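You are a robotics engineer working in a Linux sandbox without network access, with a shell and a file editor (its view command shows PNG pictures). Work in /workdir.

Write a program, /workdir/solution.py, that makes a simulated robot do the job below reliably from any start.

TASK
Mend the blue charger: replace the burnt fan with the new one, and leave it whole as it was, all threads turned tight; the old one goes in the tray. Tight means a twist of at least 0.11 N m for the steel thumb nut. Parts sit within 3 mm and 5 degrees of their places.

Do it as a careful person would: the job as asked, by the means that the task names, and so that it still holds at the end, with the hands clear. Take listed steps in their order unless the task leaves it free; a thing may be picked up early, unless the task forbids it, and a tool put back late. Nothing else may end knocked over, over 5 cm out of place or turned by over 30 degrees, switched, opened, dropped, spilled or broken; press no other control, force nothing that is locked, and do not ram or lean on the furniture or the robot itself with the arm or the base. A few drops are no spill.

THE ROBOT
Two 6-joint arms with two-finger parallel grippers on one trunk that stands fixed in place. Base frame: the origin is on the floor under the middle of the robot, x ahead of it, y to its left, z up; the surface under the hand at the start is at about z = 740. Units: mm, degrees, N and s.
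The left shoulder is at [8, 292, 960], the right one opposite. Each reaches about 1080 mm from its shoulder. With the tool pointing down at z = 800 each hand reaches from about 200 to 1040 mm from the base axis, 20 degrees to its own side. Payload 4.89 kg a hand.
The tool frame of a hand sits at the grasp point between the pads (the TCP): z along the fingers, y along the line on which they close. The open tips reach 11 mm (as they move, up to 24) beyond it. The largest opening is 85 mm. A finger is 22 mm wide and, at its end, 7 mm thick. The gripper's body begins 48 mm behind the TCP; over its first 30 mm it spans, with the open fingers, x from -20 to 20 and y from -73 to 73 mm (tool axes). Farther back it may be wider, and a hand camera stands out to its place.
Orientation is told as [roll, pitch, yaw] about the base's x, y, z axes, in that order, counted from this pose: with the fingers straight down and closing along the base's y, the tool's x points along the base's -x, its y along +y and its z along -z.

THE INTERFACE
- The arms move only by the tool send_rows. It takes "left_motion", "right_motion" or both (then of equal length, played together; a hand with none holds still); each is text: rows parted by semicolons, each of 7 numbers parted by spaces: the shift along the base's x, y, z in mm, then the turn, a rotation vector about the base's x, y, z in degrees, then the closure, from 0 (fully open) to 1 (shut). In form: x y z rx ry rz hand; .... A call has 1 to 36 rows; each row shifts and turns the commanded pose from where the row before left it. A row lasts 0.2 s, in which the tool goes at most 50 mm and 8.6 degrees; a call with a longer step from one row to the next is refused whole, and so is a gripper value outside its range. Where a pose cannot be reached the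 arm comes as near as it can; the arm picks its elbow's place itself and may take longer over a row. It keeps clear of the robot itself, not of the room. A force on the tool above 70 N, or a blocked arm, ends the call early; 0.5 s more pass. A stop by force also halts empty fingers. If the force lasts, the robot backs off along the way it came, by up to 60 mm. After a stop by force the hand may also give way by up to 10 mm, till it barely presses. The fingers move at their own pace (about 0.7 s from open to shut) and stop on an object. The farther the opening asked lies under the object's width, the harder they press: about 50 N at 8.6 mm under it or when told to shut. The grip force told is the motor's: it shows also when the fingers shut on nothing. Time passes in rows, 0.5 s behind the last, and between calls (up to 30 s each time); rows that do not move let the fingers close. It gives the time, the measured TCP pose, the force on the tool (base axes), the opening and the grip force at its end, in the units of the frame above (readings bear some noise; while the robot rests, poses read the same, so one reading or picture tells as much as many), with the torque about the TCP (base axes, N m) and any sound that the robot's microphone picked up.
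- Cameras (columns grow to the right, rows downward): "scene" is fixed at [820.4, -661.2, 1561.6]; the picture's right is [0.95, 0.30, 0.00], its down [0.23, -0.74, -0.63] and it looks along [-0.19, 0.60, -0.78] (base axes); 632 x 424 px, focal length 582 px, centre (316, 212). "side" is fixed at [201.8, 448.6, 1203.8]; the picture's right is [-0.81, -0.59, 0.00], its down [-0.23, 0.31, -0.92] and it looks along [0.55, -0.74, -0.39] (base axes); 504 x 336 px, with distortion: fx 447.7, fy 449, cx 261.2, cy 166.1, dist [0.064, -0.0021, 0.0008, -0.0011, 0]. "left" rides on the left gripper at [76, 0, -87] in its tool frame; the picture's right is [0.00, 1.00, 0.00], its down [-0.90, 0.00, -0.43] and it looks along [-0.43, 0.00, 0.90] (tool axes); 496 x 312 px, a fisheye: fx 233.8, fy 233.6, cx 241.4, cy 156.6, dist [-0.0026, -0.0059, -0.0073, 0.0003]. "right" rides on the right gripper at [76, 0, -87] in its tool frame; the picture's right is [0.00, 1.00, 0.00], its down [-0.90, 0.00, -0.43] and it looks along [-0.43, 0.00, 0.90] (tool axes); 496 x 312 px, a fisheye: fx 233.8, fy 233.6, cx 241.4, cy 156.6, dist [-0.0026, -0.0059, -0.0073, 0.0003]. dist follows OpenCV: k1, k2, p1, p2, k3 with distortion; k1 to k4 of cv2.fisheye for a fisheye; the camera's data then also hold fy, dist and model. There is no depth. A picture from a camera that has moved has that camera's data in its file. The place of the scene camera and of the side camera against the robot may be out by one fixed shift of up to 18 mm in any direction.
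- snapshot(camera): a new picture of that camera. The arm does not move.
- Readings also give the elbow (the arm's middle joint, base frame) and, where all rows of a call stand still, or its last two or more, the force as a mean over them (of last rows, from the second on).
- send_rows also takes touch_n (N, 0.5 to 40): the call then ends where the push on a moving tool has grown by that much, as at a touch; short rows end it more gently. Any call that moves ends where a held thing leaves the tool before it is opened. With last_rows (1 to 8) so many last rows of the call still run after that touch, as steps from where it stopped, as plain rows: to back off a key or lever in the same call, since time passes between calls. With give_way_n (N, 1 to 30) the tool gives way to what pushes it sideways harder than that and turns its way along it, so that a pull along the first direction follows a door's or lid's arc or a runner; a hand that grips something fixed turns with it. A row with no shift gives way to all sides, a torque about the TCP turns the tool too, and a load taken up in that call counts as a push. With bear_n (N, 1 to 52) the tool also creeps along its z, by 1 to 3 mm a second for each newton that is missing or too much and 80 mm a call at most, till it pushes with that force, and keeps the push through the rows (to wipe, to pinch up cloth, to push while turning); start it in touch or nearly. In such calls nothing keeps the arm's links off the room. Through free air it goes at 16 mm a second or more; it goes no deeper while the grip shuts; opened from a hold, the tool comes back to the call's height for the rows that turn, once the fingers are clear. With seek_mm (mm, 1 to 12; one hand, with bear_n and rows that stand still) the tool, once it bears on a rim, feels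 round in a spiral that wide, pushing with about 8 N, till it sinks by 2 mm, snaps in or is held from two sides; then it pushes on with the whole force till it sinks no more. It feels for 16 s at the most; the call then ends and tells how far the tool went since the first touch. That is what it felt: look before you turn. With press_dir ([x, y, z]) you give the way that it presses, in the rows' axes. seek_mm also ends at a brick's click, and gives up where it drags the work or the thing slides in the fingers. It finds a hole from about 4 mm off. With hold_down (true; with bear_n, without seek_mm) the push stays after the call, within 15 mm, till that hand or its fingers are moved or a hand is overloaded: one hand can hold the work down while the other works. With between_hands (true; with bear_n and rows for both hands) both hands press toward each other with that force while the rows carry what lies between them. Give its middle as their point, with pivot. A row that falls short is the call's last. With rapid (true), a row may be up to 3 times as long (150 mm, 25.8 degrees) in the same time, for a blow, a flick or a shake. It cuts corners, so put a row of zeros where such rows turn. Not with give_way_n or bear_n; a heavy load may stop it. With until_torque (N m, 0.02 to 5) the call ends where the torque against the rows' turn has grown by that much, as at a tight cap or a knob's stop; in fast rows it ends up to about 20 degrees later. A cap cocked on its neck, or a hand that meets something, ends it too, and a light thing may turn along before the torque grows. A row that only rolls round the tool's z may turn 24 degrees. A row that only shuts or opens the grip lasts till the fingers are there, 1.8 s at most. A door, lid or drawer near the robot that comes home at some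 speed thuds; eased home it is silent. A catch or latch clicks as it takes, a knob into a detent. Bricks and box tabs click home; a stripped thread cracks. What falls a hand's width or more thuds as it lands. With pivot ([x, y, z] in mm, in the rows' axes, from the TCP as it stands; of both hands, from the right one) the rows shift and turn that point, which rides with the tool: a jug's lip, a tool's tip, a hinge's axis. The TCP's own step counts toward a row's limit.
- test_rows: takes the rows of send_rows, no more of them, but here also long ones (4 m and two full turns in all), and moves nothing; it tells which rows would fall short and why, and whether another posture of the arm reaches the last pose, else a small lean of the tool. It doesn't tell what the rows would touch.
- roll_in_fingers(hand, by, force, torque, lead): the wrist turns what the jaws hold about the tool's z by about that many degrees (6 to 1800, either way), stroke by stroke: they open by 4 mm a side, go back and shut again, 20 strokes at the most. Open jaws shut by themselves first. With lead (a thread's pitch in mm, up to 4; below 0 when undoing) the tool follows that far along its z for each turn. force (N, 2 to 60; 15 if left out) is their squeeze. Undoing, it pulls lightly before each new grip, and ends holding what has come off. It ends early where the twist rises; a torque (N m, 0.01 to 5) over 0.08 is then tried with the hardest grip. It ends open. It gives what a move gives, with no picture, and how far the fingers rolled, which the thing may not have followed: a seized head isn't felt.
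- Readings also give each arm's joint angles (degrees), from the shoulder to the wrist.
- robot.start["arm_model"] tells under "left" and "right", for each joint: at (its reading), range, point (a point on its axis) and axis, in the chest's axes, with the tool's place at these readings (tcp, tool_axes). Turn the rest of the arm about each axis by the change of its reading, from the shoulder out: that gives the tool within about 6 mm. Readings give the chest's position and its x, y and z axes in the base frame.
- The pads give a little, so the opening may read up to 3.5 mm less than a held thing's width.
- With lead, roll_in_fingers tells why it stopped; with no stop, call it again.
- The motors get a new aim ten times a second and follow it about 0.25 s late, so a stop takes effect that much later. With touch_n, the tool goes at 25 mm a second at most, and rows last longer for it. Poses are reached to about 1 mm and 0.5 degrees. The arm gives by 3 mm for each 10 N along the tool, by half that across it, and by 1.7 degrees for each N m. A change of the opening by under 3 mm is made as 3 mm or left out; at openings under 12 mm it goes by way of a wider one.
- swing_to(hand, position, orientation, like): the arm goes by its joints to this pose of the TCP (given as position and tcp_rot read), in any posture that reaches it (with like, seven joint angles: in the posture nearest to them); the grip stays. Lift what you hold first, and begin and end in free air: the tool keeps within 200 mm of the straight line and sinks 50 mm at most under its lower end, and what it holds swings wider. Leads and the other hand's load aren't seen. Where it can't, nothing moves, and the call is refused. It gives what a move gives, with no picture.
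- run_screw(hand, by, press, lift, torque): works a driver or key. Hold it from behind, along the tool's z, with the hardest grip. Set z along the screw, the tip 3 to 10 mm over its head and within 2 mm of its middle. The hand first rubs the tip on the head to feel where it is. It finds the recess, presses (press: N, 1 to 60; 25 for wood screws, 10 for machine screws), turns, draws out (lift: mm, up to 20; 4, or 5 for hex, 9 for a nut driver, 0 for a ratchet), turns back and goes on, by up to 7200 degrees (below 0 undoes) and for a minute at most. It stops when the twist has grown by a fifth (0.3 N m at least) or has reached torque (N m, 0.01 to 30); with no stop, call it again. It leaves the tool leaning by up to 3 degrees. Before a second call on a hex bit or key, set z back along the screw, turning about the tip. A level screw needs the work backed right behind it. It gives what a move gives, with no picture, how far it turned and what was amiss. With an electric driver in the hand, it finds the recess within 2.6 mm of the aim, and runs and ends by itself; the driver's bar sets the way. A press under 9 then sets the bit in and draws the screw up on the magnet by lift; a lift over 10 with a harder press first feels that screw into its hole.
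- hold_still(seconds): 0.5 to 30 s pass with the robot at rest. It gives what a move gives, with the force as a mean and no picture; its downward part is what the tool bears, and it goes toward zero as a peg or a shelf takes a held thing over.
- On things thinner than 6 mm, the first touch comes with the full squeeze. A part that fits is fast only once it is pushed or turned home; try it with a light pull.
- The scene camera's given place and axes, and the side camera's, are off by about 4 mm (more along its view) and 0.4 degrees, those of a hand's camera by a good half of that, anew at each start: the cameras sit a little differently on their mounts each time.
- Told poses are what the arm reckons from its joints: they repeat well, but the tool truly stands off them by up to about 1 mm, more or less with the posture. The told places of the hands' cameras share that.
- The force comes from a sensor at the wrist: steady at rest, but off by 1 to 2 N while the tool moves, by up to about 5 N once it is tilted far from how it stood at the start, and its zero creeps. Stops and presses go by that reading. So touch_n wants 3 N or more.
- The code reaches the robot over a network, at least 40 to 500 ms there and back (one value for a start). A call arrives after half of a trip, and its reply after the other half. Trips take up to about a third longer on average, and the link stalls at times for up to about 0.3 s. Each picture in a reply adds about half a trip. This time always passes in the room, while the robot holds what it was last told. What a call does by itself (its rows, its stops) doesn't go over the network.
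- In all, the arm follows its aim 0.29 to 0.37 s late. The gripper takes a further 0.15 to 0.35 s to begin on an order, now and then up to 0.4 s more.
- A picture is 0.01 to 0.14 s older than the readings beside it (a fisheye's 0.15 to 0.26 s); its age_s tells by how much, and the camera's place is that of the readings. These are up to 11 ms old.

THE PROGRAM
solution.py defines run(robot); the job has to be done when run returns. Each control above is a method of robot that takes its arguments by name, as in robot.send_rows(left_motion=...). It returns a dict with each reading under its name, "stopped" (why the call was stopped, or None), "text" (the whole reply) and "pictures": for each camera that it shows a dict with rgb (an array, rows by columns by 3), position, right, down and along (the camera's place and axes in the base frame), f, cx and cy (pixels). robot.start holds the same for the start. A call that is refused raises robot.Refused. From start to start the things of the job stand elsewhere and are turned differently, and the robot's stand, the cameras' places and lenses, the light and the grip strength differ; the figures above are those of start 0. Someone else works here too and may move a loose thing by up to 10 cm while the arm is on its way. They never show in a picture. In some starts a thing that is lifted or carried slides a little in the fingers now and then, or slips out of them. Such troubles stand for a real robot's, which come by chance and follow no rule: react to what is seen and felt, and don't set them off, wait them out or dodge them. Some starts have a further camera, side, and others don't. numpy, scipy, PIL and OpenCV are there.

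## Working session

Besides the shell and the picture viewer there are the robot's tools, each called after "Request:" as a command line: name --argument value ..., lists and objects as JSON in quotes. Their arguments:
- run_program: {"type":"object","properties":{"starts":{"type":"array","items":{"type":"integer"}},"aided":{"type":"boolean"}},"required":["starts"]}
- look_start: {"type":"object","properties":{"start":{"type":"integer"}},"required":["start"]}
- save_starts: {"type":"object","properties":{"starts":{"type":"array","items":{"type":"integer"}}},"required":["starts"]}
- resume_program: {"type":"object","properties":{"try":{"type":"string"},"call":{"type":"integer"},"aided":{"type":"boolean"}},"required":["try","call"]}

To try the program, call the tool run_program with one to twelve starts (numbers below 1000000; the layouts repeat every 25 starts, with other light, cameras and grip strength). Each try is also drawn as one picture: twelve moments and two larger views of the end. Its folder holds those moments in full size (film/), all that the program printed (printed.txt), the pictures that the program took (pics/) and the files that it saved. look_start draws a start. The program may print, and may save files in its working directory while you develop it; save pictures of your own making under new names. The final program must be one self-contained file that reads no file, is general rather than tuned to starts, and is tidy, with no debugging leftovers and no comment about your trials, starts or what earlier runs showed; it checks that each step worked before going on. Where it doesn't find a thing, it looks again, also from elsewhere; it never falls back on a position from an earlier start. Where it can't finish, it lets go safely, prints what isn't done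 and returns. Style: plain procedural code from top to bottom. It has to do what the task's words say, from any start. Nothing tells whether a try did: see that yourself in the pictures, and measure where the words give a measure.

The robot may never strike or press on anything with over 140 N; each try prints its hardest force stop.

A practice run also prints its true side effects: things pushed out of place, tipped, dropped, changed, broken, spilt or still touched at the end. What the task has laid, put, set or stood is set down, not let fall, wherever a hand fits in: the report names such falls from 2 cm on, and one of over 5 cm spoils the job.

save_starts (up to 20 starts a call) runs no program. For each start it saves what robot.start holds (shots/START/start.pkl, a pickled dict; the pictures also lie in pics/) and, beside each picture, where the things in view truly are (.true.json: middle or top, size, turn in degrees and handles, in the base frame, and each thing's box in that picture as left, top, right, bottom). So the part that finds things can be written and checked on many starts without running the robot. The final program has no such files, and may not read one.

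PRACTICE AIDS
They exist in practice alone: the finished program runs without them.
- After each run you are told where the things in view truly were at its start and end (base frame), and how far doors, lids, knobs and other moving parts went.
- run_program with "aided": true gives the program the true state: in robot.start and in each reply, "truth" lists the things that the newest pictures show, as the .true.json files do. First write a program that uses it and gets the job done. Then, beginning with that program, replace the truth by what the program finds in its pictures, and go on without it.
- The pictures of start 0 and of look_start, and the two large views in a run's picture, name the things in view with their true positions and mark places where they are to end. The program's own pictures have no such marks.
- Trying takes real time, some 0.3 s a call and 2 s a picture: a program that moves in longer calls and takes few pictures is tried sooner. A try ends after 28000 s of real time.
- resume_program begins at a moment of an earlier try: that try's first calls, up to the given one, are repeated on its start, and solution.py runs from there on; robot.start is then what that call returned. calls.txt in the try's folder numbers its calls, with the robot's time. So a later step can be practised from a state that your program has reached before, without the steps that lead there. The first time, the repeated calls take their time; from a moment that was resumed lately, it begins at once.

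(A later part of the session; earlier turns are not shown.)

```bash
cd /workdir/dev; cat p5_job.py
```

```text
# ---------------------------------------------------------------- taking and holding

GRIP_DEPTH = {'old fan': 22.0, 'new fan': 22.0, 'cover': 19.0, 'filter': 19.0, 'guard': 19.0, 'nut': 25.5}
LEAN_BACK, LEAN_OVER = -32.0, 62.0
LEAST_ROOM = 5.0


def open_width(name):
    return breadth(name) + 12


def seat(name):
    """The pose that a part has in the whole charger."""
    return compose(state['things']['charger'], flat_pose(*STUDS.get(name, (0, 0)), SEAT_Z[kind(name)] - DECK_Z, 0))


def grip_on(name, part, angle=0):
    """The hand's pose for gripping an upright part, turned against it by an angle."""
    return turned(raised(part, GRIP_DEPTH[kind(name)]), angle)


def grip_angles(name):
    """The turns against a loose part at which it may be gripped. The cover, gripped crosswise, gets squared up."""
    return {'nut': range(0, 360, 30), 'cover': (90, 270)}.get(kind(name), range(0, 360, 180 if 'fan' in name else 90))


def room_to_grip(name, pose):
    return max(clearance(within_reach(grip_on(name, pose, angle)), open_width(name), name) for angle in grip_angles(name))


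def lowest(name, pose):
    """The height of a part's lowest point."""
    return place(pose, corners(name))[:, 2].min()


def hand_for(target):
    """The hand's pose that brings the held part to a target, with its lowest point at the target's height."""
    hand = within_reach(compose(target, inverse(state['grip'])))
    part = compose(hand, state['grip'])
    return hand[0] + np.r_[(target[0] - part[0])[:2], target[0][2] - lowest(state['held'], part)], hand[1]


def shut_on(robot, name):
    set_fingers(robot, 0)
    if not -4 < state['width'] - breadth(name) < 2.5:
        raise Failed('the fingers missed the %s' % name)


def grasp(robot, name, hand, above):
    """Lower the open fingers round a part from so far above, and shut them."""
    line_up(robot, raised(hand, above))
    if feel(robot, aim_at_height(hand[0][2] + state['aim'][0][2] - state['hand'][0][2]), 3, 5):
        raise Failed('the fingers met something beside the %s' % name)
    shut_on(robot, name)


def forget(name):
    """Note that a part is no longer where it was."""
    state['things'].pop(name, None)
    for key in ('stack', 'nuts', 'done'):
        state[key] = [other for other in state[key] if other not in members(name)]


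def hold(name, grip):
    forget(name)
    state.update(held=name, grip=grip)


def draw_up(robot, by):
    """Go up, at first so far with a light pull only."""
    if feel(robot, raised(state['aim'], by), 3, 25):
        raise Failed('something holds the hand down')
    rise(robot)


def release(robot):
    name, state['held'] = state['held'], None
    set_fingers(robot, open_width(name))


def filter_shows(view, cover):
    """Whether the filter's wall shows under the guard's: lighter than that, and of nearly the same hue."""
    walls = place(cover, [[(-30, y, z) for y in range(-20, 21, 4)] for z in (5, 14.5)])
    light, cool, _ = np.subtract(*np.median(tones(sample(view['soft'], project(view, walls))), 1))
    log('walls', float(light), float(cool))
    return light > 0.15 and -0.19 < cool < 0.1


def measure_grip(robot):
    """See how the held part sits in the fingers now. Gives the view."""
    name, hand, view = state['held'], state['hand'], look(robot)
    model, boxes, view['boxes'] = HELD_MODELS[kind(name)], view['boxes'], []
    quarter = 90 * round(yaw_of(state['grip']) / 90)
    pose = compose(hand, flat_pose(state['grip'][0][0] * (kind(name) == 'nut'), 0, -GRIP_DEPTH[kind(name)], 0))
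    if kind(name) == 'nut':
        pose, score = best_match([view], model, pose, [0, 0, np.arange(-9, 5, 0.5), 0, 0, 0])
        pose, share = fit_edges(view, model, pose, [0, 0.3, 1, 0, 0, 0], reaches=(2, 2))
    else:
        pose, score = best_match([view], model, pose, [range(-8, 9), [-0.8, 0, 0.8], range(-16, 5), 0, range(-12, 13, 3), 0])
        pose, share = fit_edges(view, model, pose, [2, 1, 2, 0.5, 3, 1])
        grip = relative(hand, pose)
        if tilt_of(grip) < 1.2:
            pose, share = fit_edges(view, model, compose(hand, flat_pose(*grip[0], yaw_of(grip))), [2, 1, 2, 0, 0, 1])
    log('grip', name, relative(hand, pose), tilt_of(relative(hand, pose)), score, share)
    if score < 0.6 or share < 0.3:
        raise Failed('the %s does not sit right in the fingers' % name)
    state['grip'] = turned(relative(hand, pose), quarter)
    if name == 'cover' and not filter_shows(view, pose):
        raise Failed('the filter is gone from under the guard')
    view['boxes'] = boxes
    return view


def check_unmoved(view, name):
    """Make sure that a thing stands where it stood. Gives its pose in this view."""
    pose = measure(view, name, state['things'][name])
    if pose is None or apart(pose, state['things'][name]) > 3.5:
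        raise Failed('the %s has moved' % name)
    return pose


def pick_up(robot, name):
    """Pick a loose part up, with a grip that also suits its place on the charger."""
    def worth(angle):
        at_seat = 0 if kind(name) == 'nut' else merit(grip_on(name, seat(name), angle), breadth(name), 'charger')
        return merit(grip_on(name, state['things'][name], angle), open_width(name), name) + at_seat

    if 'fan' in name:
        find_fan(robot, name)
    if room_to_grip(name, state['things'][name]) < LEAST_ROOM:
        raise Failed('there is no room to grip the %s' % name)
    angle = max(grip_angles(name), key=worth)
    set_fingers(robot, open_width(name))
    travel(robot, raised(grip_on(name, state['things'][name], angle), height(name) + 20))
    part = check_unmoved(look(robot), name)
    grasp(robot, name, grip_on(name, part, angle), height(name) + 8)
    grip = relative(state['hand'], part)
    hold(name, flat_pose(grip[0][0], 0, grip[0][2], 0 if kind(name) == 'nut' else -angle))
    rise(robot)


def lift_off(robot, name):
    """Draw the topmost part up off the studs."""
    angle = max((0, 180), key=lambda angle: merit(grip_on(name, seat(name), angle), open_width(name), 'charger'))
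    find_studs(robot, yaw_of(seat(name)) + angle)
    part = seat(name)
    set_fingers(robot, open_width(name))
    travel(robot, raised(grip_on(name, part, angle), STUD_Z - part[0][2] + 15))
    check_unmoved(look(robot), 'charger')
    grasp(robot, name, grip_on(name, part, angle), height(name) + 8)
    hold(name, relative(grip_on(name, part, angle), part))
    draw_up(robot, STUD_Z + 6 - part[0][2])


def regrip(robot, nut, wrist):
    """Open, turn the wrist back to this angle, and shut on the nut again, with the finger tips clear of the guard."""
    set_fingers(robot, breadth(nut) + 9)
    z = max(state['hand'][0][2], grip_on(nut, seat(nut))[0][2] + 0.8)
    if z > state['hand'][0][2] + 1:
        move(robot, raised(state['aim'], z - state['hand'][0][2]))
    roll(robot, state['wrist'] - wrist, 23.5)
    settle(robot, within_reach(flat_pose(*seat(nut)[0][:2], z, yaw_of(state['hand']))), 0.5)
    shut_on(robot, nut)


def comes_free(robot):
    """Pull lightly at the gripped nut. If its thread holds it, go back."""
    before = state['aim']
    held_fast = feel(robot, raised(before, 10), 1, 4)
    log('pull', held_fast)
    if held_fast:
        move(robot, before)
    return not held_fast


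def unscrew(robot, nut):
    """Turn a nut off its stud, stroke by stroke, and lift it."""
    find_studs(robot, yaw_of(with_wrist(seat(nut), WRIST_LIMIT)))
    hand = with_wrist(grip_on(nut, seat(nut)), WRIST_LIMIT)
    set_fingers(robot, open_width(nut))
    travel(robot, raised(hand, 25))
    check_unmoved(look(robot), 'charger')
    grasp(robot, nut, hand, 22)
    for stroke in range(14):
        if stroke:
            regrip(robot, nut, WRIST_LIMIT)
        roll(robot, state['wrist'] + WRIST_LIMIT, 20 if stroke else 10, PITCH * (stroke < 7))
        if stroke >= 6 and comes_free(robot):
            hold(nut, flat_pose(0, 0, -GRIP_DEPTH['nut'], 0))
            rise(robot)
            return
    raise Failed('the %s does not come off' % nut)


def stance(grip):
    """How nearly upright a part gripped so can be stood on the mat: its tilt, and the hand's pitch for that."""
    upright = math.degrees(math.atan2(-grip[1][0, 2], grip[1][2, 2]))
    tilt = next(tilt for tilt in (0, 90, -90, 180) if LEAN_BACK <= wrap(upright + tilt) <= LEAN_OVER + 10 * (tilt == 0))
    return abs(tilt), min(wrap(upright + tilt), LEAN_OVER)


def any_grips(name):
    """Ways to grip a part however it lies, as deep as lets the tips pass neither a plug, nor the surface under
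    it now, nor the mat when it is stood again. Each is the hand's pose, the grip and how good a hold it gives."""
    tip, half = tip_reach(breadth(name) - 3), breadth(name) / 2
    tips = np.array([(x, y, -tip) for x in (-11, 11) for y in (-half - 8, half + 8)])
    gripped = [(x, 0, z) for x in range(-26, 27, 2) for z in (0, height(name))]
    if kind(name) == 'nut':
        gripped = [(0, 0, z) for z in range(6, 15)]
    for angle, pitch in itertools.product(range(0, 360, 30 if kind(name) == 'nut' else 90), range(-180, 180, 10)):
        part, axes = turned(state['things'][name], angle), turn([0, -pitch, 0])
        under = PLUG_HEIGHT + 1 if 'fan' in name and angle % 180 else 0.5
        tilt, lean = stance((None, axes))
        up_now, up_then = (part[1] @ axes.T)[2], turn([0, lean, 0])[2]
        for aside in np.linspace(-0.8 * half, 0.8 * half, 13) if up_now[2] > 0.74 else ():
            grip = [aside, 0, -tip] - axes[:, 2] * height(name) / 2, axes
            grip = raised(grip, min(12, *(((tips @ up).min() - (place(grip, corners(name)) @ up).min() - gap) / up[2]
                                          for up, gap in ((up_now, under), (up_then, -5 if tilt else -1)))))
            x, _, z = place(grip, gripped).T
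            covered, hand = np.minimum(11 - np.abs(x), z + tip).max(), compose(part, inverse(grip))
            if covered > 2:
                yield hand, turned(grip, -angle), 3 * min(covered, 7) - 0.5 * tilt - 0.1 * (tilt_of(hand) + abs(lean) + abs(aside))


def fetch(robot, name):
    """Pick up a part that lies amiss, in a grip that brings it nearer to upright. A grip that failed counts less."""
    def worth(way):
        tried = sum(apart(way[0], hand) < 12 and np.linalg.norm(turn_of(way[0][1] @ hand[1].T)) < 25 for hand in state['tried'])
        return way[2] + merit(way[0], open_width(name), name) - 20 * tried

    ways = list(any_grips(name))
    if not ways:
        raise Failed('the %s offers no grip' % name)
    hand, grip, _ = max(ways, key=worth)
    log('fetch', name, hand, tilt_of(hand), grip, stance(grip), _, clearance(hand, open_width(name), name))
    state['tried'].append(hand)
    above = place(state['things'][name], corners(name))[:, 2].max() + 32 - hand[0][2]
    set_fingers(robot, open_width(name))
    travel(robot, raised(hand, above + 10))
    grasp(robot, name, hand, above)
    hold(name, grip)
    draw_up(robot, 25)


# ---------------------------------------------------------------- putting down

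def set_down(robot, target):
    """Lower the held part till it stands at the target, and let go. A stray part is set down by touch alone."""
    name = state['held']
    travel(robot, raised(hand_for(target), free_height() - hand_for(target)[0][2]))
    if not state['astray']:
        measure_grip(robot)
    hand = hand_for(target)
    go(robot, raised(hand, free_height() - hand[0][2]))
    touched = feel(robot, raised(hand, 14), 5, 7) or feel(robot, raised(hand, -25), 1.5, 3.5)
    if not state['astray']:
        measure_grip(robot)
    part = compose(state['hand'], state['grip'])
    log('down', name, touched, part, lowest(name, part))
    above = lowest(name, part) - target[0][2]
    if not touched or (above > 13 if state['astray'] else abs(above) > 5):
        raise Failed('the %s did not come to stand' % name)
    release(robot)
    state['things'][name] = flat_pose(*part[0][:2], target[0][2], yaw_of(part))
    rise(robot)


def park(robot, name):
    """Stand the held part on a free piece of the mat, well off its rim. A steep lean goes to the arm's right."""
    points, free, lean = area_grid(MAT_Z), state['bare'].copy(), stance(state['grip'])[1]
    for other, pose in state['things'].items():
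        if other != name:
            outside = np.abs(local(flat_pose(*pose[0], yaw_of(pose)), points)[..., :2]) - BOXES[kind(other)][1][:2]
            free &= outside.max(-1) > (20 if other == 'new fan' or other in state['astray'] else 8)
    room, inland = (CELL * cv2.distanceTransform(zone.astype(np.uint8), cv2.DIST_L2, 5) for zone in (free, state['area']))
    from_charger, from_shoulder = (np.linalg.norm((points - point)[..., :2], axis=-1)
                                   for point in (state['things']['charger'][0], state['shoulder']))
    worth = (1.5 * np.minimum(room, 42 + breadth(name) / 2) + 0.3 * np.minimum(inland, 130)
             - 0.1 * from_charger - 0.3 * np.maximum(0, from_shoulder - 820))
    spots = sorted(zip(worth[::4, ::4][free[::4, ::4]], points[::4, ::4][free[::4, ::4]]), key=lambda spot: -spot[0])
    choices = []
    for value, spot in spots[:600 if lean > 35 else 30]:
        for wrist in (90,) if lean > 35 else range(-150, 151, 20):
            target = spot, pitched(with_wrist(flat_pose(*spot, 0), wrist), lean)[1] @ state['grip'][1]
            for_later = 2 * min(room_to_grip(name, target), 20) if name == 'cover' else 0
            choices.append((value + for_later + merit(hand_for(target), open_width(name), name), target))
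    if not choices:
        raise Failed('there is no room on the mat')
    target = max(choices, key=lambda choice: choice[0])[1]
    log('park', name, target, lean, clearance(hand_for(target), open_width(name), name))
    state['bare'] &= np.linalg.norm((points - target[0])[..., :2], axis=-1) > 12
    set_down(robot, target)


def is_in_tray(name):
    return np.abs(local(state['things']['tray'], state['things'][name][0])[:2]).max() < 28


def check_in_tray(robot, name):
    find(robot, 'tray')
    find(robot, name)
    if not is_in_tray(name):
        raise Failed('the %s is not in the tray' % name)


def put_in_tray(robot, name):
    """Set the held fan down in the middle of the tray, with the fingers along its longer side."""
    find(robot, 'tray')
    floor = raised(state['things']['tray'], TRAY_Z - MAT_Z)
    target = max((compose(turned(floor, angle), flat_pose(-4.5, 0, 0, 0)) for angle in (0, 180)),
                 key=lambda pose: merit(hand_for(pose), open_width(name), 'tray'))
    set_down(robot, target)
    check_in_tray(robot, name)
    state['done'].append(name)


def onto_studs(robot, target, depth):
    """Bring the held part over the studs' tips, and lower it onto them by this depth."""
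    over = raised(target, STUD_Z + 4.5 - target[0][2])
    travel(robot, raised(hand_for(over), 14))
    check_unmoved(measure_grip(robot), 'charger')
    line_up(robot, hand_for(over))
    start = state['hand'][0][2]
    touched = feel(robot, raised(state['aim'], -4.5 - depth), 1.2, 3)
    log('tips', touched, start - state['hand'][0][2] - 4.5)
    return touched


def seek_studs(robot):
    send(robot, [np.zeros(6)] * 2, bear_n=8, seek_mm=3)
    state['aim'] = state['hand']
    log('seek', state['hand'])


def held_height(robot):
    """The height of the held nut's underside. In the fingers it can only have slid down."""
    before = state['grip'][0][2]
    measure_grip(robot)
    return state['hand'][0][2] + min(before, state['grip'][0][2])


def on_studs(robot, name):
    """Look whether a part sits on the studs, on top of what is known to be there."""
    if kind(name) != 'nut':
        return fit_stack(find(robot, 'charger'), name)[1] > 0.8
    view = find_studs(robot, yaw_of(state['things']['charger']))
    near = (-0.7, 0, 0.7)
    pose, score = best_match([view], LOOSE_MODELS['nut'], seat(name), [near, near, np.arange(-1, 7, 0.5), 0, 0, 0])
    log('nut there', name, relative(state['things']['charger'], pose), score)
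    return score > 0.6


def slide_on(robot, name):
    """Slide the held part down the studs, press it home and let go."""
    find_studs(robot, yaw_of(seat(name)) - yaw_of(state['grip']))
    if onto_studs(robot, seat(name), 7) and feel(robot, raised(state['aim'], -6), 1, 7):
        seek_studs(robot)
    home = SEAT_Z[name] - state['grip'][0][2]
    if state['hand'][0][2] > home + 4:
        feel(robot, aim_at_height(home + 2), 2.5, 8)
    touched = feel(robot, aim_at_height(home - 8), 1, 12 if name == 'new fan' else 6)
    view, near, part = look(robot), np.arange(-2, 2.1, 0.5), compose(state['hand'], state['grip'])
    view['boxes'] = []
    yaw = yaw_of(part) + wrap(yaw_of(seat(name)) - yaw_of(part), 90)
    pose, score = best_match([view], STACK_MODELS[name], flat_pose(*part[0][:2], DECK_Z, yaw),
                             [near, near, np.arange(-2, 12, 0.5), 0, 0, (-0.7, 0, 0.7)])
    log('home', name, touched, state['hand'][0][2] - home, pose[0][2] - DECK_Z, score)
    if not touched or score < 0.6 or pose[0][2] > DECK_Z + 2.5:
        raise Failed('the %s did not go home' % name)
    release(robot)
    rise(robot)
    if not on_studs(robot, name):
        raise Failed('the %s does not sit on the studs' % name)
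    state['stack'] += members(name)


def screw_on(robot, nut):
    """Set the held nut on its stud, turn it down and make it tight."""
    find_studs(robot, yaw_of(with_wrist(seat(nut), -WRIST_LIMIT)))
    touched = onto_studs(robot, with_wrist(seat(nut), -WRIST_LIMIT), 10)
    z = held_height(robot)
    if touched and z > STUD_Z - 2:
        seek_studs(robot)
        z = held_height(robot)
    log('nut on', touched, z)
    if not touched or not SEAT_Z['nut'] + 1.5 < z < STUD_Z - 1.5:
        raise Failed('the %s did not find its stud' % nut)
    state['held'] = None
    state['nuts'].append(nut)
    move(robot, raised(state['aim'], -1))
    total = 0
    for stroke in range(12):
        if stroke:
            regrip(robot, nut, -WRIST_LIMIT)
        before = state['wrist']
        seated = roll(robot, before - WRIST_LIMIT, 20 if total < 1500 else 12, PITCH, until_torque=0.09)
        total += state['wrist'] - before
        log('stroke', total, seated)
        if seated:
            break
        if stroke == 1 and comes_free(robot):
            hold(nut, flat_pose(0, 0, -GRIP_DEPTH['nut'], 0))
            raise Failed('the thread of the %s did not catch' % nut)
    if not seated or total < 1000:
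        raise Failed('the %s did not run down its thread' % nut)
    tighten(robot, nut)
    set_fingers(robot, open_width(nut))
    rise(robot)
    state['done'].append(nut)


def tighten(robot, nut):
    """Turn a seated nut till a fresh grip meets well over the twist asked for at once."""
    for _ in range(8):
        regrip(robot, nut, 0)
        stopped = roll(robot, -100, 3, until_torque=0.22)
        log('tighten', stopped, state['wrist'])
        regrip(robot, nut, 0)
        firm = roll(robot, -16, 2, until_torque=0.14)
        log('firm', firm, state['wrist'])
        if firm:
            roll(robot, -12, 2)
            return
    raise Failed('the %s does not get tight' % nut)


# ---------------------------------------------------------------- the job

TASKS = {
    'old fan': (put_in_tray, 'put the burnt fan in the tray'),
    'new fan': (slide_on, 'fit the new fan'),
    'filter': (slide_on, 'put the filter back'),
    'guard': (slide_on, 'put the guard back'),
    'nut 1': (screw_on, 'screw the first nut tight'),
    'nut 2': (screw_on, 'screw the second nut tight'),
}
MOVES, MISHAPS = 150, 16


def unfinished():
    """The parts that are not yet where they are to end, in the order of the work."""
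    fitted = [] if 'old fan' in state['stack'] else state['stack']
    return [name for name in TASKS if name not in fitted + state['done']]


def next_part():
    """The part that the work asks for next, or None if all are in place."""
    if 'old fan' in state['stack']:
        top = (state['stack'] + state['nuts'][::-1])[-1]
        return 'cover' if top == 'guard' else top
    name = next(iter(unfinished()), None)
    return 'cover' if name == 'filter' and 'cover' in (state['held'], *state['things']) else name


def recover(robot, name):
    """After a mishap with a part, get the hand clear. The part is astray till it is seen again."""
    state['aim'] = state['hand']
    if state['held'] and not is_gripped(state['held']):
        state['held'] = None
    if state['held'] == 'cover':
        state.update(held='guard', grip=compose(state['grip'], flat_pose(0, 0, height('filter'), 0)))
    last_seen = state['things'].get(name, flat_pose(*state['hand'][0][:2], MAT_Z, 0))
    forget(name)
    for part in members(name):
        state['astray'].add(part)
        state['things'][part] = last_seen
    if not state['held']:
        set_fingers(robot, min(FULLY_OPEN, state['width'] + 12))
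    draw_up(robot, np.clip(STUD_Z + 40 - state['hand'][0][2], 1, 60))


def gather(robot):
    """See where a stray part is: on the studs, upright on the mat with room to grip it, or else to be fetched."""
    astray = state['astray']
    for name in ('cover', *TASKS):
        comes_next = SEAT_Z[kind(name)] == DECK_Z + sum(height(part) for part in state['stack'])
        if astray.issuperset(members(name)) and comes_next and on_studs(robot, name):
            for part in members(name):
                forget(part)
                astray.remove(part)
                state['nuts' if part in STUDS else 'stack'].append(part)
    if not astray:
        return
    name = locate(robot)
    pose = state['things'][name]
    flat = flat_pose(*pose[0][:2], MAT_Z, yaw_of(pose))
    if name == 'old fan' and is_in_tray(name):
        state['done'].append(name)
        astray.remove(name)
    elif tilt_of(pose) < 4 and pose[0][2] < MAT_Z + 2.5 and room_to_grip(name, flat) > LEAST_ROOM + 1:
        state['things'][name] = flat
        astray.remove(name)
    else:
        fetch(robot, name)


def advance(robot, name):
    """Do the next move with this part."""
    if state['held'] and (state['astray'] or name != next_part()):
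        park(robot, name)
    elif state['held']:
        TASKS[members(name)[0]][0](robot, name)
    elif state['astray']:
        gather(robot)
    elif name in state['nuts']:
        unscrew(robot, name)
    elif members(name)[0] in state['stack']:
        lift_off(robot, name)
    else:
        pick_up(robot, name)


def mend(robot):
    """Go on move by move, and after a mishap from how things then stand, till a last look finds all in place."""
    name, upset, mishaps = None, False, 0
    for _ in range(MOVES):
        try:
            if upset:
                recover(robot, name)
                upset = False
            name = state['held'] or min(state['astray'], default=None) or next_part()
            log('NEXT', name, state['held'], state['astray'])
            if name:
                advance(robot, name)
                continue
            for name in STUDS:
                if not on_studs(robot, name):
                    raise Failed('the %s is not on its stud' % name)
            name = 'old fan'
            check_in_tray(robot, name)
            return
        except (Failed, robot.Refused) as trouble:
            print('Mishap: %s.' % trouble)
            upset, mishaps = True, mishaps + 1
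            if mishaps == MISHAPS:
                break
    raise Failed('too much went wrong')


def let_go(robot):
    """Set down what the hand holds, and get clear of the work."""
    state['aim'] = state['hand']
    if state['held'] and is_gripped(state['held']):
        state['astray'].add(state['held'])
        try:
            park(robot, state['held'])
        except (Failed, robot.Refused):
            state['held'] = None
            feel(robot, aim_at_height(MAT_Z + 12), 2, 4)
    state['held'] = None
    set_fingers(robot, min(FULLY_OPEN, state['width'] + 12))
    move(robot, within_reach(aim_at_height(max(state['aim'][0][2], 1000))))


def run(robot):
    start = robot.start
    state.clear()
    state.update(opening=FULLY_OPEN, mount=np.zeros(6), held=None, things={}, astray=set(), tried=[],
                 stack=['old fan', 'filter', 'guard'], nuts=list(STUDS), done=[],
                 shoulder=start['chest position'] + np.array(start['arm_model']['right']['point'][0]) @ start['chest axes'])
    note(start)
    try:
        park_left_arm(robot)
        survey(robot)
        calibrate(robot)
        mend(robot)
        print('Done: the new fan is in, both nuts are tight and the burnt fan is in the tray.')
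    except (Failed, Missing, robot.Refused) as trouble:
        print('Stopped: %s. Not done: %s.' % (trouble, ', '.join(TASKS[name][1] for name in unfinished()) or 'the last check'))
    let_go(robot)
```

```bash
cd /workdir/dev; ./mk.sh; for f in t51.py t52.py t53.py t54.py t55.py; do echo "#### $f"; cat $f; done; echo; cat chaos.py; cat harness.py; cat lib.py; cat sumrun.sh
```

```text
#### t51.py
from lib import *
import re
def nutsets():
    out=[]
    for d in sorted(glob.glob('/workdir/runs/040_*')):
        s=int(d.split('start')[1])
        for l in open(d+'/log.txt'):
            if 'DATA' in l:
                tag,a,b,c,cen,yaw,tilt=eval(l.split('DATA')[1]); out.append((40,s,tag,range(a,b),range(b,c+1),np.array(cen),yaw,tilt))
    for r,s,a,cen,yaw,tilt in [(39,404,14,[771,-228,749],82,0),(39,404,34,[929,-291,749],158,180),(39,404,51,[659,-172,749],10,90),(39,404,68,[649,-99,749],33,0),(39,404,117,[788,-221,749],-122,180),(39,404,156,[653,-108,749],0,0),
        (39,409,54,[691,-67,749],0,0),(39,409,72,[691,-66,749],0,0),(38,319,43,[591,-230.5,750],0,90)]:
        out.append((r,s,'mat',range(a,a+8),range(a+8,a+16),np.array(cen,float),yaw,tilt))
    out.append((39,406,'deck',range(46,54),range(54,62),np.array([760,-98,805.]),0,0))
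    out.append((38,319,'white',range(60,68),range(0),np.array([608,-414,747.]),0,90))
    return out
if __name__=='__main__':
    ims=[]
    for r,s,tag,A,B,c,yaw,tilt in nutsets():
        if not len(B): continue
        for n in (B[1],B[5]):
            v=restore(pic(r,s,n)); u=project(v,c)
            im=cv2.getRectSubPix((255*(v['rgb'][...,::-1]/255)**0.75).astype(np.uint8),(56,56),tuple(map(float,u)))
            im=cv2.resize(im,None,fx=2.5,fy=2.5,interpolation=cv2.INTER_CUBIC); cv2.putText(im,'%d:%d t%d'%(s,B[0],tilt),(2,12),0,0.4,(0,0,255),1); ims.append(im)
    sheet(ims,12)
#### t52.py
from lib import *
from t51 import nutsets
import time,sys
def ground(points):
    z=np.full(points.shape[:-1],MAT_Z)
    solids=[(state['things']['tray'],(-52,-60),(52,60),TRAY_Z),(state['things']['charger'],(-88,-54),(88,54),DECK_Z)]
    solids+=[(state['things']['charger'],(-30,-30),(30,30),SEAT_Z[n]+height(n)) for n in state['stack'][-1:]]
    for pose,low,high,top in solids:
        z[(np.abs(local(pose,points)[...,:2])<high).all(-1)]=top
    return z
def specks(views,middle,half=250,RI=4.5,RO=13,K=0.15,W=(0.6,1,2),U=1.0):
    points=plane_grid(flat_pose(*middle[:2],0,0),half,CELL); points[...,2]=ground(points)+8
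    ch=state['things']['charger']
    boxes=[(ch,*BOXES['charger'])]+stack_boxes(ch)
    tot=0;cnt=0
    ang=np.arange(8)*math.pi/4; rays=np.stack([np.cos(ang),np.sin(ang)],1)
    for v in views:
        uv=project(v,points); scale=(v['focal'][0]/np.linalg.norm(points-v['pose'][0],axis=-1))[...,None]
        im=(tones(v['soft'])*W).astype(np.float32)
        inner,outer=(np.array([sample(im,uv+r*scale*ray) for ray in rays]) for r in (RI,RO))
        like=np.tanh(np.linalg.norm(inner-outer,axis=-1)/K).mean(0)-U*np.tanh(np.linalg.norm(outer-np.roll(outer,1,0),axis=-1)/K/2).mean(0)
        seen=visible(v,points,boxes); tot=tot+like*seen; cnt=cnt+seen
    return points,tot/np.maximum(cnt,3)
def peaks(points,m,n=4):
    m=m.copy(); out=[]
    for _ in range(n):
        c=np.unravel_index(m.argmax(),m.shape); out.append((points[c],m[c])); m[np.linalg.norm((points-points[c])[...,:2],axis=-1)<20]=-1
    return out
if __name__=='__main__':
  kw=eval(sys.argv[1]) if len(sys.argv)>1 else {}
  for r,s,tag,A,B,c,yaw,tilt in nutsets():
    if s==412 and A[0]>100: continue
    vs=[restore(pic(r,s,n)) for n in A]; mid=np.mean([v['tool'][0] for v in vs],0); t=time.time()
    P,m=specks(vs,mid,**kw)
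    for o,p in list(state['things'].items())+[(n,seat(n)) for n in state['nuts']]:
        if o not in state['astray'] and o not in ('charger','tray'): m[np.abs(local(p,P)[...,:2]).max(-1)<BOXES[kind(o)][1][0]+8]=-1
    d=np.linalg.norm((P-c)[...,:2],axis=-1); k=np.unravel_index(np.where(d<10,m,-1).argmax(),m.shape)
    fp=peaks(P,np.where(d<20,-1,m),3)
    print(s,A[0],'%-6s t%3d true %.2f off %.1f dz %.0f | false'%(tag,tilt,m[k],d[k],P[k][2]-c[2]),' '.join('%.2f(%d,%d,%d)'%(v,*p) for p,v in fp),'%.1fs'%(time.time()-t))
#### t53.py
from t52 import *
import os
def sets():
    if os.path.exists('/tmp/nutsets.pkl'): return pickle.load(open('/tmp/nutsets.pkl','rb'))
    out=[]
    for r,s,tag,A,B,c,yaw,tilt in nutsets():
        if s==412 and A[0]>100 or not len(B): continue
        vs=[restore(pic(r,s,n)) for n in A]; P,m=specks(vs,c,20); d=np.linalg.norm((P-c)[...,:2],axis=-1); k=np.unravel_index(np.where(d<10,m,-1).argmax(),m.shape)
        out.append((r,s,tag,B,P[k],c,yaw,tilt))
    for a,g in [(68,(505,145)),(84,(507.5,-105)),(100,(510,-225))]: out.append((38,319,'none',range(a,a+8),np.r_[g,750.],np.r_[g,750.],0,-1))
    # false spots in close rings
    for s,a,loc in [(411,37,(37,0,8)),(412,37,(37,0,8)),(414,37,(37,0,8)),(412,21,(-10,-10,51)),(413,37,(0,0,51)),(414,37,(10,0,51)),(414,21,(-60,0,8)),(413,21,(-60,0,8)),(413,37,(-25,-25,51))]:
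        restore(pic(40,s,a)); g=place(state['things']['charger'],loc); out.append((40,s,'none',range(a,a+8),g,g,0,-1))
    pickle.dump(out,open('/tmp/nutsets.pkl','wb')); return out
def anyc(model): 
    m=model.copy(); m[m[:,5]==LESS_BLUE,5]=ANY_CHANGE; return m
if __name__=='__main__':
  for r,s,tag,B,g,c,yaw,tilt in sets():
    vs=[restore(pic(r,s,n)) for n in B]; ch=state['things']['charger']; boxes=[(ch,(-88,-54,-56),(88,54,-1))]+stack_boxes(ch)
    guess=flat_pose(g[0],g[1],g[2]-8,0); near=range(-6,7); t=time.time()
    f=[best_match(vs,anyc(model),guess,[near,near,0,0,0,yaws],boxes) for model,yaws,_ in NUT_STANCES]
    b=best_match(vs,BORE,guess,[near,near,(-2,0),0,0,0],boxes)
    print(s,B[0],'%-6s t%3d'%(tag,tilt),'bore %.2f'%b[1],' '.join('%.2f(%.1f)'%(sc,math.dist(p[0][:2],c[:2])) for p,sc in f),'yaw',round(wrap(yaw_of(f[2][0])-yaw)) if tilt==90 else '','%.1fs'%(time.time()-t))
#### t54.py
from t53 import *
ims=[]
for r,s,tag,B,g,c,yaw,tilt in sets():
    if tilt not in (90,-1): continue
    vs=[restore(pic(r,s,n)) for n in B]; ch=state['things']['charger']; boxes=[(ch,(-88,-54,-56),(88,54,-1))]+stack_boxes(ch)
    guess=flat_pose(g[0],g[1],g[2]-8,0); near=range(-6,7)
    model,yaws,st=NUT_STANCES[2]
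    p,sc=best_match(vs,anyc(model),guess,[near,near,0,0,0,yaws],boxes)
    res=[specks(vs,g,7.5,**kw)[1].max() for kw in ({},dict(K=0.25),dict(K=0.1),dict(U=0.6),dict(RO=12,RI=5),dict(W=(1,1,2)))]
    # brightness of the inside against the ring round it
    print(s,B[0],'%-6s t%3d'%(tag,tilt),'%.2f'%sc,np.array(res))
    if tilt==90:
      for v in vs[::2]:
        u=project(v,c); im=cv2.getRectSubPix((255*(v['rgb'][...,::-1]/255)**0.75).astype(np.uint8),(41,41),tuple(map(float,u)))
        im=cv2.resize(im,None,fx=4,fy=4,interpolation=cv2.INTER_CUBIC)
        for q in project(v,place(p,model[:,:3])): cv2.circle(im,tuple(int(x) for x in (q-u+20.5)*4),1,(0,0,255),-1)
        ims.append(im)
sheet(ims,8)
#### t55.py
from lib import *
FRAME=[(a*x,b*y,0) for x,y in ((27,19),(19,27),(20.5,23.5),(23.5,20.5)) for a in (-1,1) for b in (-1,1)]
MID=[(x,y,-1) for x in (-3,3) for y in (-3,3)]
def tone_of(views,face,pts):
    P=place(face,pts); out=[]
    for v in views:
        if local(face, v['pose'][0])[2] > 0.35 * math.dist(face[0], v['pose'][0]):
            out.append(tones(sample(v['soft'],project(v,P[None])))[0][visible(v,P)])
    return np.median(np.vstack(out),0)-state['mat']
sets=[(39,401,71),(39,406,46),(39,404,14),(39,404,34),(39,409,54),(38,318,40),(38,318,50),(40,411,13),(40,412,77),(40,413,29),(40,414,45),(37,214,73),(37,214,62),(37,214,12),(36,211,2)]
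for run,start,a in sets:
    try: vs=[restore(pic(run,start,n)) for n in range(a,a+8)]
    except IndexError: continue
    def before(face): return [view for view in vs if local(face, view['pose'][0])[2] > 0.35 * math.dist(face[0], view['pose'][0])]
    faces=[best_match(pair,PLATE_FACE,f,[0]*6) for pair in zip(vs,vs[1:]+vs[:1]) for f in square_faces(*pair) if len(before(f))>1]
    seen=[]
    for f,s in sorted(faces,key=lambda x:-x[1])[:60]:
        if s<0.5 or any(math.dist(f[0],g)<5 for g in seen): continue
        seen.append(f[0]); near=(-0.8,0,0.8)
        f,s2=best_match(before(f),PLATE_FACE,f,[near,near,near,0,0,0])
        known=[k for k,p in state['things'].items() if apart(p,f)<12]
        if known==['charger']: known=state['stack'][-1:]
        print(run,start,a,'%-12s'%known,f[0].round(),'tilt %3.0f'%tilt_of(f),'%.2f %.2f'%(s,s2),tone_of(vs,f,FRAME),tone_of(vs,f,MID))


# ---- fault injection
import random
_chaos = dict(rows=None, rng=None, done={}, kinds=None)
TRUE_NAMES = {'nut': 'thumb nut', 'old fan': 'burnt fan', 'new fan': 'new fan', 'guard': 'guard', 'filter': 'filter', 'cover': 'guard'}
def truths(robot, name):
    out = {}
    for cam in ('scene', 'right'):
        t = robot.snapshot(camera=cam).get('truth') or []
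        _calls[0] += 1
        for x in (t['things'] if isinstance(t, dict) else t):
            if TRUE_NAMES[kind(name)] in x['name'] or (name == 'cover' and 'filter' in x['name']):
                out[tuple(x['centre'])] = (x['centre'], x['yaw'], x['tilt'])
    return list(out.values())
_hold = hold
def hold(name, grip):
    _hold(name, grip)
    c = _chaos
    if c['rng'] is None:
        c['rng'] = random.Random(int(1000 * abs(state['mount'][0])) + SEED)
        c['kinds'] = c['rng'].choice(KINDS)
        log('CHAOS kinds', c['kinds'])
    c['rows'] = None
    if kind(name) in c['kinds'] and not state['astray'] and c['done'].get(name, 0) < LIMIT and c['rng'].random() < CHANCE:
        c['rows'] = c['rng'].randint(2, 14)
_send = send
def send(robot, steps, **options):
    c = _chaos
    if state['held'] and c['rows'] is not None and not options and len(steps) > 1:
        if len(steps) < c['rows']:
            c['rows'] -= len(steps)
        else:
            k, name = max(1, c['rows'] - 2), state['held']
            c['rows'] = None
            c['done'][name] = c['done'].get(name, 0) + 1
            steps = list(np.diff(np.round(np.cumsum(steps, 0), 1), axis=0, prepend=0))[:k + 3]
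            text = '; '.join(' '.join('%.1f' % v for v in step) + ' %.3f' % (1 if i < k else 1 - (breadth(name) + 3) / FULLY_OPEN) for i, step in enumerate(steps + [np.zeros(6)] * 2))
            note(robot.send_rows(right_motion=text))
            state['aim'] = state['hand']
            state['held'] = None
            _send(robot, [np.zeros(6)])
            robot.hold_still(seconds=2); _calls[0] += 1
            log('CHAOS drop', name, state['hand'], truths(robot, name))
            state['held'] = name
            raise Failed('the %s slipped out of the fingers' % name)
    return _send(robot, steps, **options)
_circle = circle_round
_rounds = [0]
def circle_round(robot, *a):
    _rounds[0] += 1
    if _rounds[0] > ROUNDS: raise Missing('gave up')
    return _circle(robot, *a)
_locate = locate
def locate(robot):
    _rounds[0] = 0
    try:
        name = _locate(robot)
        log('CHAOS found', name, state['things'][name], tilt_of(state['things'][name]), 'truth', truths(robot, name))
        return name
    except (Missing, Failed):
        name = sorted(state['astray'])[0]
        travel(robot, flat_pose(600, -200, LOOKOUT_Z, 0))
        ts = truths(robot, name)
        log('CHAOS lost', name, ts)
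        ts = [t for t in ts if all(math.dist(t[0][:2], p[0][:2]) > 4 for k, p in list(state['things'].items()) + [(n, seat(n)) for n in state['nuts']] if kind(k) == 'nut' and k != name)]
        for t in ts[:1]:
            if t[0][2] > 700:
                for r, z in ((0, VIEW_Z), (0, t[0][2] + 81)) if kind(name) == 'nut' else ((90, TRAVEL_Z),):
                    _circle(robot, t[0], r, z)
                    log('CHAOS data', name, r, z, t)
        raise Missing('lost')

# ---- development harness
import pickle, sys
_n = [0]
_look = look
def look(robot):
    view = _look(robot)
    _n[0] += 1
    pickle.dump(dict(pic=view['picture'], read={k: v for k, v in state['reply'].items() if k not in ('pictures', 'truth', 'arm_model')}, truth=state['reply'].get('truth'),
                     state={k: v for k, v in state.items() if k not in ('reply', 'bare', 'area')}, maps={k: np.packbits(state[k]) for k in ('bare', 'area') if k in state}),
                open('%03d_%s.pkl' % (_n[0], sys._getframe(1).f_code.co_name), 'wb'))
    return view
def fmt(x):
    if isinstance(x, tuple) and len(x) == 2 and hasattr(x[0], 'shape'): return '(%.1f %.1f %.1f | %.1f)' % (*x[0], yaw_of(x))
    if isinstance(x, float): return '%.2f' % x
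    return str(x)
_calls = [0]
_note = note
def note(reply):
    _calls[0] += 1
    if reply.get('sound') or (reply.get('stopped') and 'changed' not in reply['stopped'] and 'torque grew' not in reply['stopped']):
        state['reply'] = reply
        log('!!', reply.get('sound'), (reply.get('stopped') or '')[:200], reply['right_position'], reply['right_force'], reply['right_grip_width'])
    return _note(reply)
def log(*a):
    with open('log.txt', 'a') as f:
        f.write('%4.0fs c%d p%d %s\n' % (state['reply']['clock'], _calls[0] - 1 + _n[0], _n[0], ' '.join(fmt(x) for x in a)))
_print = print
def print(*a):
    log('PRINT', *a); _print(*a)
np.set_printoptions(precision=2, suppress=True, linewidth=200)
import pickle,glob,os
_d=os.path.dirname(os.path.abspath(__file__))
for f in ['p1_head.py','p2_motion.py','p3_vision.py','p4_find.py','p4b_stray.py','p5_job.py']:
    if os.path.exists(_d+'/'+f): exec(compile(open(_d+'/'+f).read(),f,'exec'))
np.set_printoptions(precision=2,suppress=True,linewidth=200)
def load(f,mount=np.zeros(6)):
    d=pickle.load(open(f,'rb')); r=d['read']
    tool=(np.array(r['right_position']),Rotation.from_euler('xyz',r['right_tcp_rot'],degrees=True).as_matrix()@TOOL_DOWN)
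    v=make_view(d['pic'],tool,r['right_grip_width'],mount); v['truth']=d.get('truth'); v['tag']=d.get('tag'); v['extra']=d
    return v
def draw(view,items,sc=3,box=None):
    im=cv2.resize((255*(view['rgb'][...,::-1]/255)**0.75).astype(np.uint8),None,fx=sc,fy=sc,interpolation=cv2.INTER_CUBIC)
    for model,pose,boxes in items:
        m=match_edges(view,model,pose,2,boxes)
        if not len(m[0]): continue
        e=misses(view,pose,m); uv=project(view,place(pose,m[0][:,:3]))
        for u,x,s in zip(uv,e,m[3]):
            cv2.circle(im,tuple(int(round(t)) for t in (u+0.5)*sc-0.5),1,(0,255,0) if abs(x)<0.8 and s>2 else (0,0,255),-1)
    if box: im=im[box[1]*sc:box[3]*sc,box[0]*sc:box[2]*sc]
    return np.ascontiguousarray(im)
def sheet(ims,cols,out='/workdir/v/a.png'):
    ims=list(ims)
    while len(ims)%cols: ims.append(ims[0]*0)
    cv2.imwrite(out,np.vstack([np.hstack(ims[k:k+cols]) for k in range(0,len(ims),cols)]))
LOG=[]
def fmt(x):
    if isinstance(x,tuple) and len(x)==2 and hasattr(x[0],'shape'): return '(%.1f %.1f %.1f | %.1f)'%(*x[0],yaw_of(x))
    if isinstance(x,float): return '%.2f'%x
    return str(x)
def log(*a): LOG.append(a)
def last(): return ' '.join(fmt(x) for x in LOG[-1])
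state.update(astray=set(),done=[],tried=[],held=None,things={},stack=['old fan','filter','guard'],nuts=['nut 1','nut 2'],shoulder=np.array([60.,-420,960]))
def restore(f,mount=None):
    """load a picture saved by the job harness, with the state of that moment"""
    d=pickle.load(open(f,'rb')); state.update(d['state']); state['reply']=d['read']
    for k,m in d['maps'].items(): state[k]=np.unpackbits(m)[:361*361].reshape(361,361).astype(bool)
    v=load(f,state['mount'] if mount is None else mount)
    if state['held']:
        low, high = BOXES[kind(state['held'])]
        v['boxes'].append((compose(state['hand'], state['grip']), np.subtract(low, (4, 1, 5)), np.add(high, (4, 1, 1))))
    return v
def pic(run,start,n): return glob.glob('/workdir/runs/%03d_start%d/%03d_*.pkl'%(run,start,n))[0]
#!/bin/bash
# usage: sumrun.sh 034 : mishaps, seeks, sounds and slides of a run
for d in /workdir/runs/$1_start*; do echo "== $(basename $d) $(tail -1 $d/log.txt | cut -c1-60)"; grep -E 'Mishap|Stopped|!!|located|fetch|firm False|tighten False|lookout| search ' $d/log.txt | cut -c1-${2:-130};
grep -E ' grip (old fan|new fan|cover|guard|filter|nut)' $d/log.txt | sed -E 's/.*grip ([a-z 12]+) \(([^ ]+) [^ ]+ ([^ ]+) .*\) ([^ ]+) .*/\1 \2 \3 \4/' | awk '{z=$(NF-1); n=($1=="nut")?25.5:(($2=="fan")?22:19); if (-z>n+2.2 || $NF>1) printf "slid[%s] ", $0} END {print ""}' | grep slid; done
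```

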